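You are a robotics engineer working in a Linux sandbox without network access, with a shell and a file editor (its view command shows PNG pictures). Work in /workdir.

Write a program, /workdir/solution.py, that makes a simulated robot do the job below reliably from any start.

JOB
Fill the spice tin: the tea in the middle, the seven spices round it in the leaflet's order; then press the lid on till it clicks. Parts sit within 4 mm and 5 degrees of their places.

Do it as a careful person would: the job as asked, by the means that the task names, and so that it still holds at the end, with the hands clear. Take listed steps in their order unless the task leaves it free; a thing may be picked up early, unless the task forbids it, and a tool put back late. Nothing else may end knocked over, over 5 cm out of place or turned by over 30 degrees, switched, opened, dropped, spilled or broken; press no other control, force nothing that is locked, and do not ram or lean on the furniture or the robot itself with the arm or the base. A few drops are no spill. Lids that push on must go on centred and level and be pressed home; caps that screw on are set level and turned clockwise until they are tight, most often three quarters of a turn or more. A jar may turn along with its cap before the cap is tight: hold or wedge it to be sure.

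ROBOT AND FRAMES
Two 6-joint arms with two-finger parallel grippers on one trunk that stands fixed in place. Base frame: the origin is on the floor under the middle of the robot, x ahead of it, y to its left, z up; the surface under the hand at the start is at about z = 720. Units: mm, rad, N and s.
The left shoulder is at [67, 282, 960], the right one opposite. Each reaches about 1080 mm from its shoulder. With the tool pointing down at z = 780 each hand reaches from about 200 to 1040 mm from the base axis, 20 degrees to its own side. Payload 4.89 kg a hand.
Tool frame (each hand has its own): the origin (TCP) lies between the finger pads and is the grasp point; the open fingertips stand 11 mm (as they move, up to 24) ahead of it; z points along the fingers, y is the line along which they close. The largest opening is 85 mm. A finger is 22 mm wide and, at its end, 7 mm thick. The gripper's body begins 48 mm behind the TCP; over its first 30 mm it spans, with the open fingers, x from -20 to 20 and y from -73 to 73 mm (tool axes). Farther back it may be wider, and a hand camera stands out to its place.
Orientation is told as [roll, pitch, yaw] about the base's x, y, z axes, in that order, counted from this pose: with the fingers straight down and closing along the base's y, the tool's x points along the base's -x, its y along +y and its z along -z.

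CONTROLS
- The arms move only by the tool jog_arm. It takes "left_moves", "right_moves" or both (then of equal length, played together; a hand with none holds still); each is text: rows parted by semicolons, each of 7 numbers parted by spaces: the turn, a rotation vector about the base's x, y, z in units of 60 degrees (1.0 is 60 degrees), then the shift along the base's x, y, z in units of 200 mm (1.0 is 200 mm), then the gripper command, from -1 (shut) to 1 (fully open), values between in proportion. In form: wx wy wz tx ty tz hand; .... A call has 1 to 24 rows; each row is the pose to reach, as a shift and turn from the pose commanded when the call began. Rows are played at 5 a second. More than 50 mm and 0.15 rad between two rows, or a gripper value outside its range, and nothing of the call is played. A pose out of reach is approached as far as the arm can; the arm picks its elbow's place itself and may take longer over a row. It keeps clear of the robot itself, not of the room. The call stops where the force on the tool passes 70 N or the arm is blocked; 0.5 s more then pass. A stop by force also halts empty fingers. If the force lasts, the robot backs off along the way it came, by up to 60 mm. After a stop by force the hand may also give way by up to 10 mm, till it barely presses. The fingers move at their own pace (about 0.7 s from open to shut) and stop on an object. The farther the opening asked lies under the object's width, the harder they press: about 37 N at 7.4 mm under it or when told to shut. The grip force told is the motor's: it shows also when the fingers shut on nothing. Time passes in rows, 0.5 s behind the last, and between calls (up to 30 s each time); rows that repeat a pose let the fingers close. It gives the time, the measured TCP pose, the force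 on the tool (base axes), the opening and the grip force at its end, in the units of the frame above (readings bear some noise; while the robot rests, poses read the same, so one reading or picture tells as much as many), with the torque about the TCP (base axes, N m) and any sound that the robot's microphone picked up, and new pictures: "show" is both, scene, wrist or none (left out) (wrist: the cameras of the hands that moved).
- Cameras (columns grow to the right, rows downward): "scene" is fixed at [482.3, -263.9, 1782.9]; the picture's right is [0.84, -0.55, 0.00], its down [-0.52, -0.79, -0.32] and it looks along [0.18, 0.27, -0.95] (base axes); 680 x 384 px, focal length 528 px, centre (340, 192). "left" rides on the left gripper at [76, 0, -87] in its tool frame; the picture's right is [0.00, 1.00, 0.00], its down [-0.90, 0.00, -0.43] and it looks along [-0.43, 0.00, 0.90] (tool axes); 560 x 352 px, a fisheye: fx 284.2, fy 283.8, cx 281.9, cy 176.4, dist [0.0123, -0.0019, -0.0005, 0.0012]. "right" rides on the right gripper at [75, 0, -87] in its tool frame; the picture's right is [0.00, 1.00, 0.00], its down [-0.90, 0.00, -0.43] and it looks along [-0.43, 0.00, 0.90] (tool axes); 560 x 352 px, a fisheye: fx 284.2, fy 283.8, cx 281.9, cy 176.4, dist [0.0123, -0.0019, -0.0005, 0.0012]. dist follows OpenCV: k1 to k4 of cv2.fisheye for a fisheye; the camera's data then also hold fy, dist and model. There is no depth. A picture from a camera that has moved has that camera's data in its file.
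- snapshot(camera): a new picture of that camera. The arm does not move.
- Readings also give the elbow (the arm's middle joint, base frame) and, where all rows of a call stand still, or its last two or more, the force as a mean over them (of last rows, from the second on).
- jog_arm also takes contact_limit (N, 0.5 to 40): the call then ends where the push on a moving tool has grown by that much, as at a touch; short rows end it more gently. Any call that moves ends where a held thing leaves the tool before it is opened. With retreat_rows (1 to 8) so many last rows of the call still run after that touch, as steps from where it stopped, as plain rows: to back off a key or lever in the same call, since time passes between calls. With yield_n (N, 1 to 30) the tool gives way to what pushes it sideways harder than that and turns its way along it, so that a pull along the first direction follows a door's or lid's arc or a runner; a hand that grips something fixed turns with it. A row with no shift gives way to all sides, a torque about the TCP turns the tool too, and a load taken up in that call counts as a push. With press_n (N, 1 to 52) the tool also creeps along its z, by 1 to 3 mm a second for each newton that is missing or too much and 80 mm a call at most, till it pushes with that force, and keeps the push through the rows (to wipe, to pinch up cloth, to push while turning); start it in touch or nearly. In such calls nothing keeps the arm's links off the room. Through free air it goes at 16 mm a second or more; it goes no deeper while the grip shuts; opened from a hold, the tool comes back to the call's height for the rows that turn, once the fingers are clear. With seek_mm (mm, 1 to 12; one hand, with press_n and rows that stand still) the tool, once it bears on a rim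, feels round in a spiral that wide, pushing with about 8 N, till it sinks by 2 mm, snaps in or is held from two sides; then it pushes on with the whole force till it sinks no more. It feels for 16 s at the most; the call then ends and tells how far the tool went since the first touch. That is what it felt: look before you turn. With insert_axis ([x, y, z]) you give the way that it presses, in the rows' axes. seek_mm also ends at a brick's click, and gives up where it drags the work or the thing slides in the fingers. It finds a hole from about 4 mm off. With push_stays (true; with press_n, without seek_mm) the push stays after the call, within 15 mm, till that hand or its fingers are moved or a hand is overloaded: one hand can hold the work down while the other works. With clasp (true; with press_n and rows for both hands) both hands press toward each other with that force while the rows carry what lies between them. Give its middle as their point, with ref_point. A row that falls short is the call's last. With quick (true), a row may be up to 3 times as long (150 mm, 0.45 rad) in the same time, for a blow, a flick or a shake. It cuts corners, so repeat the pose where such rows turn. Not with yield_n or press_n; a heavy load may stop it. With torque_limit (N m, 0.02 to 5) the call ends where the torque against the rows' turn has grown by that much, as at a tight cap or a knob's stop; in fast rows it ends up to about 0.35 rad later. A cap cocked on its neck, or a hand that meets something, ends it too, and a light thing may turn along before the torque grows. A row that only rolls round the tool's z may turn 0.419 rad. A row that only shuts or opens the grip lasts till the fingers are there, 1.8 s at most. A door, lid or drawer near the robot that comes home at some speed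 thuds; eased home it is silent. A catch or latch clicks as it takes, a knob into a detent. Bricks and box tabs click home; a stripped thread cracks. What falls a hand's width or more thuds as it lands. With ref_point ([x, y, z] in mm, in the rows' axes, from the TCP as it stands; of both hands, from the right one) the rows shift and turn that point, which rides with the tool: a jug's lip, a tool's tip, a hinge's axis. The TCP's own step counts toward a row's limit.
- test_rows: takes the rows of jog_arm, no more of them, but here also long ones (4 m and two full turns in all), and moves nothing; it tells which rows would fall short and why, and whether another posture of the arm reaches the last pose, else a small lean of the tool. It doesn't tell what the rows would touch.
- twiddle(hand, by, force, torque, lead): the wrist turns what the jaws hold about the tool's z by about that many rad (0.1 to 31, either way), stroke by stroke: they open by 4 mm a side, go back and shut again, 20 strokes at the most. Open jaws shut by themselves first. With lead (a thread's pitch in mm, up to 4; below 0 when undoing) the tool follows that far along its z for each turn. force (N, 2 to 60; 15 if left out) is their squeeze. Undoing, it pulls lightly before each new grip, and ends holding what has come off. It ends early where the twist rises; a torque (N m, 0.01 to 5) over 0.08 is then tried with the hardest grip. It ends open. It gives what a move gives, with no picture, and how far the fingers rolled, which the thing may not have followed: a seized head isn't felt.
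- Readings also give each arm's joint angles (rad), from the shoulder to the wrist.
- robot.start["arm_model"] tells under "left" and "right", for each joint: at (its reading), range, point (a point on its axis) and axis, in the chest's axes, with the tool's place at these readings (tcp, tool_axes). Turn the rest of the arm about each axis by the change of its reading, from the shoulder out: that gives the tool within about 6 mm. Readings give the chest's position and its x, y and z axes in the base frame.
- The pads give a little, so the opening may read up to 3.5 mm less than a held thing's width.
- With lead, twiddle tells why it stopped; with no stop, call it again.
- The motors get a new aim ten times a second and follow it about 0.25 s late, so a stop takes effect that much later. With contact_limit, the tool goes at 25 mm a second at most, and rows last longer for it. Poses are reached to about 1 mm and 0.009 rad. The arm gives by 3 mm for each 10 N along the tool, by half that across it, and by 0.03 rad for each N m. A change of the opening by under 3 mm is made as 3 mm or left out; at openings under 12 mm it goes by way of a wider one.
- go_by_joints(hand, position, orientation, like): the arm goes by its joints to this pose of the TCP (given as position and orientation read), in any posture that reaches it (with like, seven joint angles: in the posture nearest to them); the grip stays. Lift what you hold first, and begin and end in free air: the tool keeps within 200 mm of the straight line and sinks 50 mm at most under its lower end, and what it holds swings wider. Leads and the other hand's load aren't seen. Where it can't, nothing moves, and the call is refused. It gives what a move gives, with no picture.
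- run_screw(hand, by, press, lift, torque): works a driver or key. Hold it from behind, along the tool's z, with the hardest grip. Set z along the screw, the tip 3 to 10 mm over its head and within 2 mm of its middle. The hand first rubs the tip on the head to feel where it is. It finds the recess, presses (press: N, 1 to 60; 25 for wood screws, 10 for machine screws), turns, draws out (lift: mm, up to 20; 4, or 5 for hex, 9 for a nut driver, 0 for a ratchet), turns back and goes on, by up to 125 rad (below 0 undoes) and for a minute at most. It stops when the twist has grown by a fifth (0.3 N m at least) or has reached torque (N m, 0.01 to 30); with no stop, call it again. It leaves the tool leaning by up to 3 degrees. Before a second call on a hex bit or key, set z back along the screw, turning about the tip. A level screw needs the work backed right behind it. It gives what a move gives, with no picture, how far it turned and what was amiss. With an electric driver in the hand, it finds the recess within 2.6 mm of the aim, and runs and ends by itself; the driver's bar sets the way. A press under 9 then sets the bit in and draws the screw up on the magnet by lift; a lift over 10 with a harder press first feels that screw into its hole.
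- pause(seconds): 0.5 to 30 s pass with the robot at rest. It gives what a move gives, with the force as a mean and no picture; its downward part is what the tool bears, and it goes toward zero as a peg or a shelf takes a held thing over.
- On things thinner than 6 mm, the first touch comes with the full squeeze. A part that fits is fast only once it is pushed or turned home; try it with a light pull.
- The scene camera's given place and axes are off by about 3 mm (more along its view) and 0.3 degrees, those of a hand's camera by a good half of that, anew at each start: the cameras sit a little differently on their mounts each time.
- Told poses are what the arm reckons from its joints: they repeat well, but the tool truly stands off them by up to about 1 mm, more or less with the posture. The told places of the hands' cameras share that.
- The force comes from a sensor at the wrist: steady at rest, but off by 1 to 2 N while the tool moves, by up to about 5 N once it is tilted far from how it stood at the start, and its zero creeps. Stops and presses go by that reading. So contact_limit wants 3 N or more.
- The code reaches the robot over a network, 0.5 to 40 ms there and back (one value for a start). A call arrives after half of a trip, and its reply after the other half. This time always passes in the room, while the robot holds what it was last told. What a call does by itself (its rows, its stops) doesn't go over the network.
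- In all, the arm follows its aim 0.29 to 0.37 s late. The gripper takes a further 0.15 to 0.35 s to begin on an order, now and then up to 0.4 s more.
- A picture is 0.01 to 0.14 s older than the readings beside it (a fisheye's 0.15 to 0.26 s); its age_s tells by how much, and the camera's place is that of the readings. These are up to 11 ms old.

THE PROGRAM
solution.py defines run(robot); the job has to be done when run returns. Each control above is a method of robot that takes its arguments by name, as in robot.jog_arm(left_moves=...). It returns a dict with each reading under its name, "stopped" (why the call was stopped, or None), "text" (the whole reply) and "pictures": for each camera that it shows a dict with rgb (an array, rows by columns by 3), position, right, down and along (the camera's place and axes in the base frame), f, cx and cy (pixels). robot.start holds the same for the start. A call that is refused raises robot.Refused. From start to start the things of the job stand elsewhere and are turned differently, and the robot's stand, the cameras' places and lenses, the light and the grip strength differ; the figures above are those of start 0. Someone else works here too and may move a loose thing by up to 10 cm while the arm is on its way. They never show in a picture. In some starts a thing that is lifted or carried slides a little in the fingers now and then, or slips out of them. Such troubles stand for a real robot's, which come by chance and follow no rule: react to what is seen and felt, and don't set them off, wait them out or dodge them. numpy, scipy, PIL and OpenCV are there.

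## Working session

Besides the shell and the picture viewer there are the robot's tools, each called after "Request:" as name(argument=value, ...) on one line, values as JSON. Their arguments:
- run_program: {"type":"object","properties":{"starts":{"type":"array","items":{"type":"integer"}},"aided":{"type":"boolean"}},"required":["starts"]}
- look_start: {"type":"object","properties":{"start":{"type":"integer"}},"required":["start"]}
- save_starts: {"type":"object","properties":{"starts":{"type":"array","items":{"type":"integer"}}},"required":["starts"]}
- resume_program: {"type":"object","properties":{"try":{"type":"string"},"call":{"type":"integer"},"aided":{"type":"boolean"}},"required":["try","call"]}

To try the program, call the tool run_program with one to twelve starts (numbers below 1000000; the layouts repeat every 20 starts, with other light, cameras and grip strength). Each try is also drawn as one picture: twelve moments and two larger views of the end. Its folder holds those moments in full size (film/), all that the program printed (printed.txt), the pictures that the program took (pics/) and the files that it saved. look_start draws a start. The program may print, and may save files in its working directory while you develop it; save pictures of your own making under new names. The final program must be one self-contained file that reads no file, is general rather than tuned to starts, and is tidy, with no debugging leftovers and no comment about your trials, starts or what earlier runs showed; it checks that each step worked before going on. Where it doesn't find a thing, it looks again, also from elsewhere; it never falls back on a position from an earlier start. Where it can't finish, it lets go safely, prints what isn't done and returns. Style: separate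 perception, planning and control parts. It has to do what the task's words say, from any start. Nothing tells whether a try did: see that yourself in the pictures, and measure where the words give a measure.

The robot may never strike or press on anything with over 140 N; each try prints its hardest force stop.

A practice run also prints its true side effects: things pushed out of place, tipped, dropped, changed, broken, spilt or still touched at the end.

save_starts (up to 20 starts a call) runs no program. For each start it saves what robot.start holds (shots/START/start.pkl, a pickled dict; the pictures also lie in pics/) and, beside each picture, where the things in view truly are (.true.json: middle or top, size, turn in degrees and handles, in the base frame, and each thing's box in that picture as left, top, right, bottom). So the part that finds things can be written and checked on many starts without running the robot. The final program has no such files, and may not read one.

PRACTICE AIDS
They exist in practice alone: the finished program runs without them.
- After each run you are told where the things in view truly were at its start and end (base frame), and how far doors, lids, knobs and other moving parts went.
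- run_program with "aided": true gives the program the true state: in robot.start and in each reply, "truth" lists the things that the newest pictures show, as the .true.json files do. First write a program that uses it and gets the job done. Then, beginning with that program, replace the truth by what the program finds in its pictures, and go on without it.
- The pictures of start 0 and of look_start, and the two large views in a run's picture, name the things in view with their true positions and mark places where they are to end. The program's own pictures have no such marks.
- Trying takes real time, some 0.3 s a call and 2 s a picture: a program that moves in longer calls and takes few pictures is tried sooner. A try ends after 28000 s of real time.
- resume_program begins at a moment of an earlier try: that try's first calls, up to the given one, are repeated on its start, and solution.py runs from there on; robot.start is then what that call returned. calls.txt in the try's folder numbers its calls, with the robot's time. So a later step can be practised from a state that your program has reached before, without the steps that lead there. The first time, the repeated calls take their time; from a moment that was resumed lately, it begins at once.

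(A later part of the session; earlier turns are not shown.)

```bash
cd /workdir && cat src/4_job.py
```

```text
# ======================================================================================
# The job
# ======================================================================================

HIGH = 310.0        # over the table: clear of all that stands on it
LOOK_HEIGHT = 95.0  # of the TCP over the part that is looked at
CARRY_STEP = 28.0
TOUCH = 4.0
SEAT_TOLERANCE = 3.0
PRESS_HOME = 25.0
PRESS_LIMIT = 50.0
ATTEMPTS = 6


class Job:
    def __init__(self, robot):
        self.robot = robot
        self.hand = Hand(robot, "right")
        self.reach = Reach(robot.start, "right")
        self.table_z = TABLE_Z
        self.calibrated = False
        self.facing = None
        self.bearings = {}
        self.parts = {}
        self.seated = []
        self.tin_known = False
        self.hold = None
        self.taken_at = None
        self.view = None
        self.lid_shut = False

    # ---- looking ---------------------------------------------------------------------

    def look(self, pose, opening=None):
        if pose is None:
            raise Setback("there is no place to look from")
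        if self.hold:
            self.view = self.hand.look(pose, step=CARRY_STEP)
        else:
            self.view = self.hand.look(pose, opening or FULL_OPENING)
        return self.view

    def rise_to(self, z):
        """Go straight up to this height, drawing back where the arm would not reach."""
        pose = self.hand.pose
        if pose.position[2] > z - 2:
            return
        inward = -direction(self.reach.outward(pose.position))
        for back in np.arange(0.0, 300.0, 10.0):
            target = replace(pose, position=at_height(pose.position + back * inward, z))
            if self.reach.attains(target):
                self.hand.move(target, step=CARRY_STEP if self.hold else 45.0)
                return

    def look_from_high(self, point):
        self.rise_to(self.table_z + HIGH)
        return self.look(self.reach.viewpoint(at_height(point, self.table_z), HIGH,
                                              self.reach.outward(point)))

    def look_from_near(self, circle, swing=0.0):
        heading = self.reach.outward(circle.centre) if self.facing is None else self.facing
        rim = at_height(circle.centre, max(circle.centre[2], self.table_z + SPICE_POT.top))
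        return self.look(self.reach.viewpoint(rim, LOOK_HEIGHT, heading + swing))

    def survey_points(self, near):
        """Points to look down on: round the last known place, then all over the arm's range."""
        if near is not None:
            yield near
        for out, angles in ((720, (35, 60, 10)), (560, (65, 35, 5)), (850, (15, 35, 55, -10))):
            for angle in angles:
                yield self.reach.base + out * direction(np.radians(angle))

    def note(self, view, names):
        """Record those of the named parts that the view shows clearly; returns their names."""
        found = {}
        spots = sightings(view, names, self.table_z)
        for name in names:
            for _, _, centre in [spot for spot in spots if spot[1] == name][:3]:
                circle = recognise(view, name, Circle(SHAPES[name], centre), z_slack=8.0,
                                   reach=5 * view.pixel_size(centre), least_seen=0.5)
                if circle and abs(circle.centre[2] - centre[2]) < 12 and self.fits(name, circle):
                    found[name] = levelled(view, circle, self.levels(name, circle))
                    break
        self.parts.update(found)
        return list(found), spots

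    def over_tin(self, circle):
        return "tin" in self.parts and apart(circle.centre, self.parts["tin"].centre) < 70

    def levels(self, name, circle):
        """The heights that a part's face has when it stands flat where it is."""
        if name in COLOURS and self.over_tin(circle):
            return [self.table_z + TIN.top - TIN_RIM_OVER_POTS]
        if name == "lid" and self.over_tin(circle):
            return [self.table_z + TIN.top + LID_OVER_RIM]
        return [self.table_z + circle.shape.top, self.table_z + circle.shape.height]

    def fits(self, name, circle):
        """Tell the tin from the lid: the empty tin is grey within, and they stand apart."""
        if name == "tin" and not self.seated:
            return np.abs(colour_features(circle.colour)[:2]).sum() < 0.035
        return name != "lid" or not self.over_tin(circle)

    def search(self, name):
        """Find a part whose place is not known well, from more and more places."""
        if self.view and self.view.origin[2] < self.table_z + HIGH and self.note(
                self.view, [name])[0]:
            return self.parts[name]
        last = self.parts.get(name)
        inspected = []
        for point in self.survey_points(last.centre if last else None):
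            found, spots = self.note(self.look_from_high(point), [name])
            if found and apart(self.parts[name].centre, self.view.origin) < 150:
                return self.parts[name]
            leads = [self.parts[name].centre] if found else [
                centre for score, _, centre in spots[:2] if score > 0.6]
            for lead in leads:
                if all(apart(lead, other) > 30 for other in inspected):
                    inspected.append(lead)
                    if self.note(self.look_from_high(lead), [name])[0]:
                        return self.parts[name]
        raise Setback(f"the {name} is nowhere to be seen")

    def remeasure(self, view, name, **slacks):
        """Trace a part where it was last seen; None if it is no longer there."""
        last = self.parts[name]
        circle = recognise(view, name, Circle(last.shape, last.centre), **slacks)
        if circle is None:
            return None
        if self.calibrated:
            circle = levelled(view, circle, self.levels(name, circle))
        self.parts[name] = circle
        return circle

    def locate(self, name):
        """Stand over a part and measure it."""
        if name not in self.parts:
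            self.search(name)
        for _ in range(4):
            view = self.look_from_near(self.parts[name])
            if self.remeasure(view, name, reach=9.0, least_seen=0.5):
                return self.parts[name]
            print(f"the {name} is not where it was; looking for it")
            self.search(name)
        raise Setback(f"the {name} could not be measured")

    # ---- getting ready ---------------------------------------------------------------

    def park_other_arm(self):
        other = Hand(self.robot, "left")
        base = Reach(self.robot.start, "left").base
        other.move(other.pose.at(self.table_z + HIGH + 120))
        other.move(Pose(at_height(base + 415 * direction(0.35), self.table_z + HIGH + 220), 0.2))

    def calibrate(self):
        """Look at the spice pots from several sides to learn how the camera sits."""
        self.note(self.look_from_high(next(self.survey_points(None))), list(SHAPES))
        if sum(name in self.parts for name in SPICES) < 4:
            for name in SPICES:
                if name not in self.parts:
                    self.search(name)
                    self.note(self.view, SPICES)
        middle = np.median([self.parts[n].centre for n in SPICES if n in self.parts], axis=0)
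        outward = self.reach.outward(middle)
        self.look_from_high(middle)
        self.note(self.view, SPICES)
        observations = []
        for swing, height, lean in ((0.0, 160, 0.0), (-1.3, 130, 0.0), (0.0, 120, 0.4),
                                    (1.3, 130, 0.0)):
            pose = self.reach.viewpoint(middle, height, outward + swing, ahead=15 - 110 * lean)
            view = self.look(pose and replace(pose, lean=max(lean, pose.lean)))
            lost = [name for name in SPICES if name not in self.parts
                    or not self.remeasure(view, name, reach=8.0, least_seen=0.5)]
            if not observations:
                lost = set(lost) - set(self.note(view, lost)[0])
            observations += [(view, name, self.parts[name]) for name in SPICES if name not in lost]
        if len({id(view) for view, _, _ in observations}) < 4 or len(observations) < 12:
            self.parts.clear()
            raise Setback("too few pots were seen to calibrate the camera")
        mount, rim_z, misfit = fit_mount(observations)
        if misfit > 0.35:
            raise Setback("the pots' pictures do not agree")
        self.hand.mount, self.table_z, self.calibrated = mount, rim_z - SPICE_POT.top, True
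        print("DBG mount", mount[:3].round(2), np.degrees(mount[3:]).round(2), round(rim_z, 2), round(misfit, 3), len(observations))

    def read_leaflet(self):
        """Read the order from two places; the leaflet stands beyond the tin."""
        if "tin" not in self.parts:
            self.search("tin")
        tin = at_height(self.parts["tin"].centre, self.table_z + HIGH + 20)
        back = self.reach.outward(tin)
        self.rise_to(tin[2])
        readings = []
        for side, swing, lean in ((80, -0.1, 0.7), (-60, 0.3, 0.7), (10, 0.1, 0.7), (140, 0.1, 0.6),
                                  (-120, 0.0, 0.6), (0, 0.8, 0.6), (0, -0.8, 0.6)):
            place = tin + 20 * direction(back) + side * direction(back + np.pi / 2)
            pose = Pose(place, back + swing, lean)
            view = self.look(pose) if self.reach.attains(pose) else None
            rays = view and read_diagram(view)
            if not rays:
                continue
            for earlier in readings:
                layout = (apart(earlier[0].origin, view.origin) > 50
                          and lay_out_diagram(earlier, (view, rays)))
                if layout:
                    self.bearings, self.facing = layout
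                    print("the leaflet's order, clockwise:", ", ".join(self.spice_order()))
                    return
            readings.append((view, rays))
        self.parts.pop("tin")
        raise Setback("the leaflet could not be read")

    def spice_order(self):
        """Clockwise from the top of the leaflet's diagram."""
        return sorted(SPICES, key=lambda name: (self.facing - self.bearings[name]) % (2 * np.pi))

    # ---- the tin and what is in it ---------------------------------------------------

    def ring_turn(self):
        """How far the ring of pots stands turned from the leaflet's, as with a moved tin."""
        tin = self.parts["tin"].centre
        turns = [np.exp(1j * (bearing(self.parts[name].centre - tin) - self.bearings[name]))
                 for name in self.seated if name != "tea"]
        return float(np.angle(np.sum(turns))) if turns else 0.0

    def seat(self, name):
        """Where the centre of this part's face belongs."""
        tin = self.parts["tin"].centre
        if name == "lid":
            return tin + LID_OVER_RIM * UP
        floor = tin - TIN_RIM_OVER_POTS * UP
        if name == "tea":
            return floor
        return floor + RING_RADIUS * direction(self.bearings[name] + self.ring_turn())

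    def others(self, name):
        return [circle for other, circle in self.parts.items() if other != name]

    def inspect_tin(self):
        """Measure the tin and the pots in it from above."""
        before = self.parts["tin"].centre
        tin = self.locate("tin")
        shift = tin.centre - before
        for name in self.seated:
            self.parts[name] = replace(self.parts[name], centre=self.parts[name].centre + shift)
        lost = [name for name in self.seated
                if not self.remeasure(self.view, name, reach=4.0, z_slack=3.0)]
        if lost:
            self.note(self.view, lost)
        self.tin_known = True

    def offset_from_seat(self, name):
        return self.parts[name].centre - self.seat(name)

    # ---- taking and setting down -----------------------------------------------------

    def carry_pose(self, centre, heading):
        z = self.table_z + TIN.top + CARRY_GAP + self.hold.shape.height
        return self.hold.pose_for(at_height(centre, z + 8 * (self.hold.shape is LID)), heading)

    def holding(self):
        return self.hold is not None and self.hand.opening > self.hold.width - 8.0

    def pick(self, name):
        for _ in range(3):
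            part = self.locate(name)
            for other in self.parts:
                if other != name and apart(self.parts[other].centre, part.centre) < 100:
                    self.remeasure(self.view, other, reach=5.0, z_slack=2.0)
            grasp = plan_transfer(self.reach, part, self.seat(name), self.others(name), self.facing)
            if grasp is None:
                raise Setback(f"no way to take the {name} was found")
            view = self.look(grasp.pose.raised(45.0), grasp.opening)
            part = self.remeasure(view, name, reach=5.0, z_slack=2.0)
            if part:
                break
        else:
            raise Setback(f"the {name} does not stay in sight")
        pose = grasp.hold.pose_for(part.centre, grasp.pose.heading)
        print("DBG pick", name, dbg(self, name, part.centre), round(part.support, 2), round(part.seen, 2), part.colour.round(), "head", round(np.degrees(pose.heading)), "lean", round(np.degrees(pose.lean), 1), grasp.opening)
        self.hand.move(pose.raised(45.0))
        if not self.hand.move(pose, step=5.0, touch=TOUCH, rest=1):
            print("DBG stop", (self.hand.position - pose.position).round(1), self.hand.opening, self.hand.read("ft_force"), self.hand.read("torque"), self.hand.reply["stopped"])
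            raise Setback(f"the fingers met something on their way to the {name}")
        self.hand.grip(0.0)
        if abs(self.hand.opening - grasp.hold.width) > 4.0:
            self.hand.grip(grasp.opening)
            raise Setback(f"the fingers missed the {name}")
        offset = self.hand.axes.T @ (part.centre - self.hand.position)
        self.hold, self.taken_at = replace(grasp.hold, offset=offset * [1, 0, 1]), pose
        self.hand.move(self.carry_pose(part.centre, pose.heading), step=15.0)

    def check_hold(self, name, view):
        """See how the part lies in the fingers now; it may have slid."""
        if not self.holding():
            raise Setback(f"the {name} has left the fingers")
        expected = self.hold.circle_in(view)
        circle = trace_held(view, expected)
        if circle is None:
            raise Setback(f"the {name} is not seen in the fingers")
        print("DBG hold", name, dbg(self, name, circle.centre), (view.tool.T @ (circle.centre - expected.centre)).round(1), round(np.degrees(self.hold.as_seen(view, circle).lean - self.hold.lean), 1), round(np.degrees(np.arcsin((view.tool.T @ circle.normal)[1])), 1), round(circle.support, 2), round(circle.seen, 2), self.hand.opening)
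        seen = self.hold.as_seen(view, steadied(view, circle, expected))
        if abs(seen.lean - self.hold.lean) < (0.015 if name == "lid" else 0.035):
            seen = replace(seen, lean=self.hold.lean)
        self.hold = seen
        if name != "lid":
            view.hide(circle.corners())

    def follow_tin(self, view):
        """Correct the places of the tin and its pots by those of them that are in sight."""
        names, shifts, weights = ["tin"] + self.seated, [], []
        for name in names:
            last = self.parts[name]
            circle = trace(view, Circle(last.shape, last.centre), reach=4.0, z_slack=3.0,
                           least_seen=0.3)
            if circle and (name == "tin" or colour_gap(circle.colour, name) < 2 * COLOUR_LIMIT):
                shifts.append(levelled(view, circle, [last.centre[2]]).centre - last.centre)
                weights.append(circle.seen ** 2)
        if not shifts or np.ptp(shifts, axis=0).max() > 4.0:
            raise Setback("the tin is not where it was")
        shift = at_height(np.average(shifts, axis=0, weights=weights), 0.0)
        print("DBG tin", shift.round(1), len(shifts), np.ptp(shifts, axis=0).round(1), dbg(self, "tin", self.parts["tin"].centre + shift))
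        for name in names:
            self.parts[name] = replace(self.parts[name], centre=self.parts[name].centre + shift)

    def plan_setting_down(self, name):
        seat = self.seat(name)
        if name != "lid":
            pots = [self.parts[other] for other in self.seated]
            seat = roomiest(seat, self.hold.shape.radius, self.parts["tin"], pots)
        release = plan_release(self.reach, self.hold, seat, self.others(name), self.facing)
        if release is None:
            raise Setback(f"the {name}'s place is out of reach")
        return self.carry_pose(seat, release.pose.heading), release

    def hover(self, name):
        """Bring the held part over its place, by what the camera shows there."""
        pose, _ = self.plan_setting_down(name)
        for _ in range(4):
            view = self.look(pose)
            self.check_hold(name, view)
            self.follow_tin(view)
            last, (pose, release) = pose, self.plan_setting_down(name)
            if apart(pose.position, last.position) < 4.0 and abs(pose.heading - last.heading) < 0.2:
                self.hand.move(pose, rest=1)
                return release
        raise Setback(f"the {name} could not be brought over its place")

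    def lower(self, name, release, play):
        """Lower the held part; True once it is within `play` of where it is to be let go."""
        target = release.pose if release.sink else release.pose.raised(-1.5)
        self.hand.move(target, step=4.0, touch=TOUCH, rest=1)
        short = self.hand.position[2] - release.pose.position[2]
        print("DBG lower", name, "sink", round(release.sink, 1), "short", round(short, 1), "head", round(np.degrees(release.pose.heading)), (self.hand.position - release.pose.position).round(1))
        return short < play

    def set_down(self, name, play):
        for _ in range(3):
            release = self.hover(name)
            top = self.hand.pose
            if self.lower(name, release, play):
                self.parts[name] = Circle(SHAPES[name], self.seat(name))
                self.let_go()
                return
            print(f"the {name} met something on its way down")
            self.hand.move(top, step=15.0)
        raise Setback(f"the {name} does not go into its place")

    def let_go(self):
        self.hand.grip(self.hold.width + RELEASE_PLAY)
        self.hold = None
        self.hand.move(self.hand.pose.raised(30.0), step=15.0)

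    def put_back(self):
        """Set the held part down where it was taken."""
        above = self.taken_at.raised(65.0)
        self.rise_to(above.position[2])
        self.hand.move(above, step=CARRY_STEP)
        self.hand.move(self.taken_at.raised(-3.0), step=4.0, touch=TOUCH)
        self.let_go()

    def recover(self):
        """After a setback: hold nothing, and rise clear."""
        if self.holding():
            self.put_back()
        self.hold = None
        self.rise_to(self.table_z + SPICE_POT.top + LOOK_HEIGHT)

    # ---- the steps -------------------------------------------------------------------

    def put_in(self, name):
        if not self.tin_known:
            self.inspect_tin()
        self.pick(name)
        self.set_down(name, play=3.0)
        self.inspect_tin()
        pot = self.remeasure(self.view, name, reach=5.0, z_slack=3.0)
        if pot is None:
            raise Setback(f"the {name} is not seen in its place")
        off = self.offset_from_seat(name)
        print("DBG seated", name, off.round(2), round(pot.support, 2), round(pot.seen, 2), dbg(self, name, pot.centre), "tin", dbg(self, "tin", self.parts["tin"].centre))
        if np.hypot(*off[:2]) > SEAT_TOLERANCE or off[2] > 5.0:
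            raise Setback(f"the {name} is not seated")
        self.seated.append(name)
        print(f"the {name} is in")

    def put_lid_on(self):
        if not self.tin_known:
            self.inspect_tin()
        self.pick("lid")
        self.hand.clicks = 0
        self.set_down("lid", play=5.0)

    def press_lid(self):
        lid = self.locate("lid")
        print("DBG lid", (lid.centre - self.seat("lid")).round(2), round(lid.support, 2), dbg(self, "lid", lid.centre))
        knob = lid.centre + KNOB_TOP * UP
        pose = plan_press(self.reach, knob)
        if pose is None:
            raise Setback("the lid's knob is out of reach")
        self.hand.move(pose.raised(25.0), opening=0.0, rest=3)
        unloaded = self.hand.upward_force
        if self.hand.move(pose.raised(-5.0), step=3.0, touch=TOUCH):
            raise Setback("the lid's knob was not felt")
        touched = self.hand.pose
        for depth in np.arange(2.0, 30.0, 2.0):
            self.hand.move(touched.raised(-depth), rest=2, loaded=True)
            force = self.hand.upward_force - unloaded
            print("DBG press", depth, round(force, 1), (self.hand.position - pose.position).round(1))
            if force > (PRESS_HOME if self.hand.clicks else PRESS_LIMIT):
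                break
        self.hand.move(pose.raised(40.0), step=10.0)
        if not self.hand.clicks:
            raise Setback("the lid did not click")
        self.lid_shut = True
        lid = self.locate("lid")
        print("DBG lid", (lid.centre - self.seat("lid")).round(2), round(lid.support, 2), dbg(self, "lid", lid.centre))

    def attempt(self, step, *arguments):
        for _ in range(ATTEMPTS):
            try:
                return step(*arguments)
            except Setback as setback:
                print(f"setback: {setback}")
                self.tin_known = False
                self.recover()
        raise Setback("too many setbacks")

    def do(self):
        self.attempt(self.park_other_arm)
        self.attempt(self.calibrate)
        self.attempt(self.read_leaflet)
        for name in ["tea"] + self.spice_order():
            self.attempt(self.put_in, name)
        print("DBG ring", {n: self.offset_from_seat(n)[:2].round(1).tolist() for n in self.seated})
        self.attempt(self.put_lid_on)
        self.attempt(self.press_lid)


def dbg(job, name, centre):  # DBG
    names = {"tin": "spice tin", "tea": "tea leaf pot", "lid": "window lid", "rose": "rose petal pot"}  # DBG
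    truth = job.hand.reply.get("truth") or []  # DBG
    truth = truth.get("things", []) if isinstance(truth, dict) else truth  # DBG
    for thing in truth:  # DBG
        if thing["name"] == names.get(name, name + " pot"):  # DBG
            up = {"tin": 23, "lid": -6}.get(name, 19)  # DBG
            return "err" + str((centre - np.array(thing["centre"]) - up * UP).round(1).tolist()).replace(" ", "")  # DBG
    return str(centre.round(1).tolist()).replace(" ", "")  # DBG
# DBG
# DBG
def run(robot):
    job = Job(robot)
    try:
        job.do()
        print("done: the tin is filled and its lid has clicked home")
    except Setback as setback:
        print(f"not done: {setback}")
    job.rise_to(job.table_z + HIGH)
```

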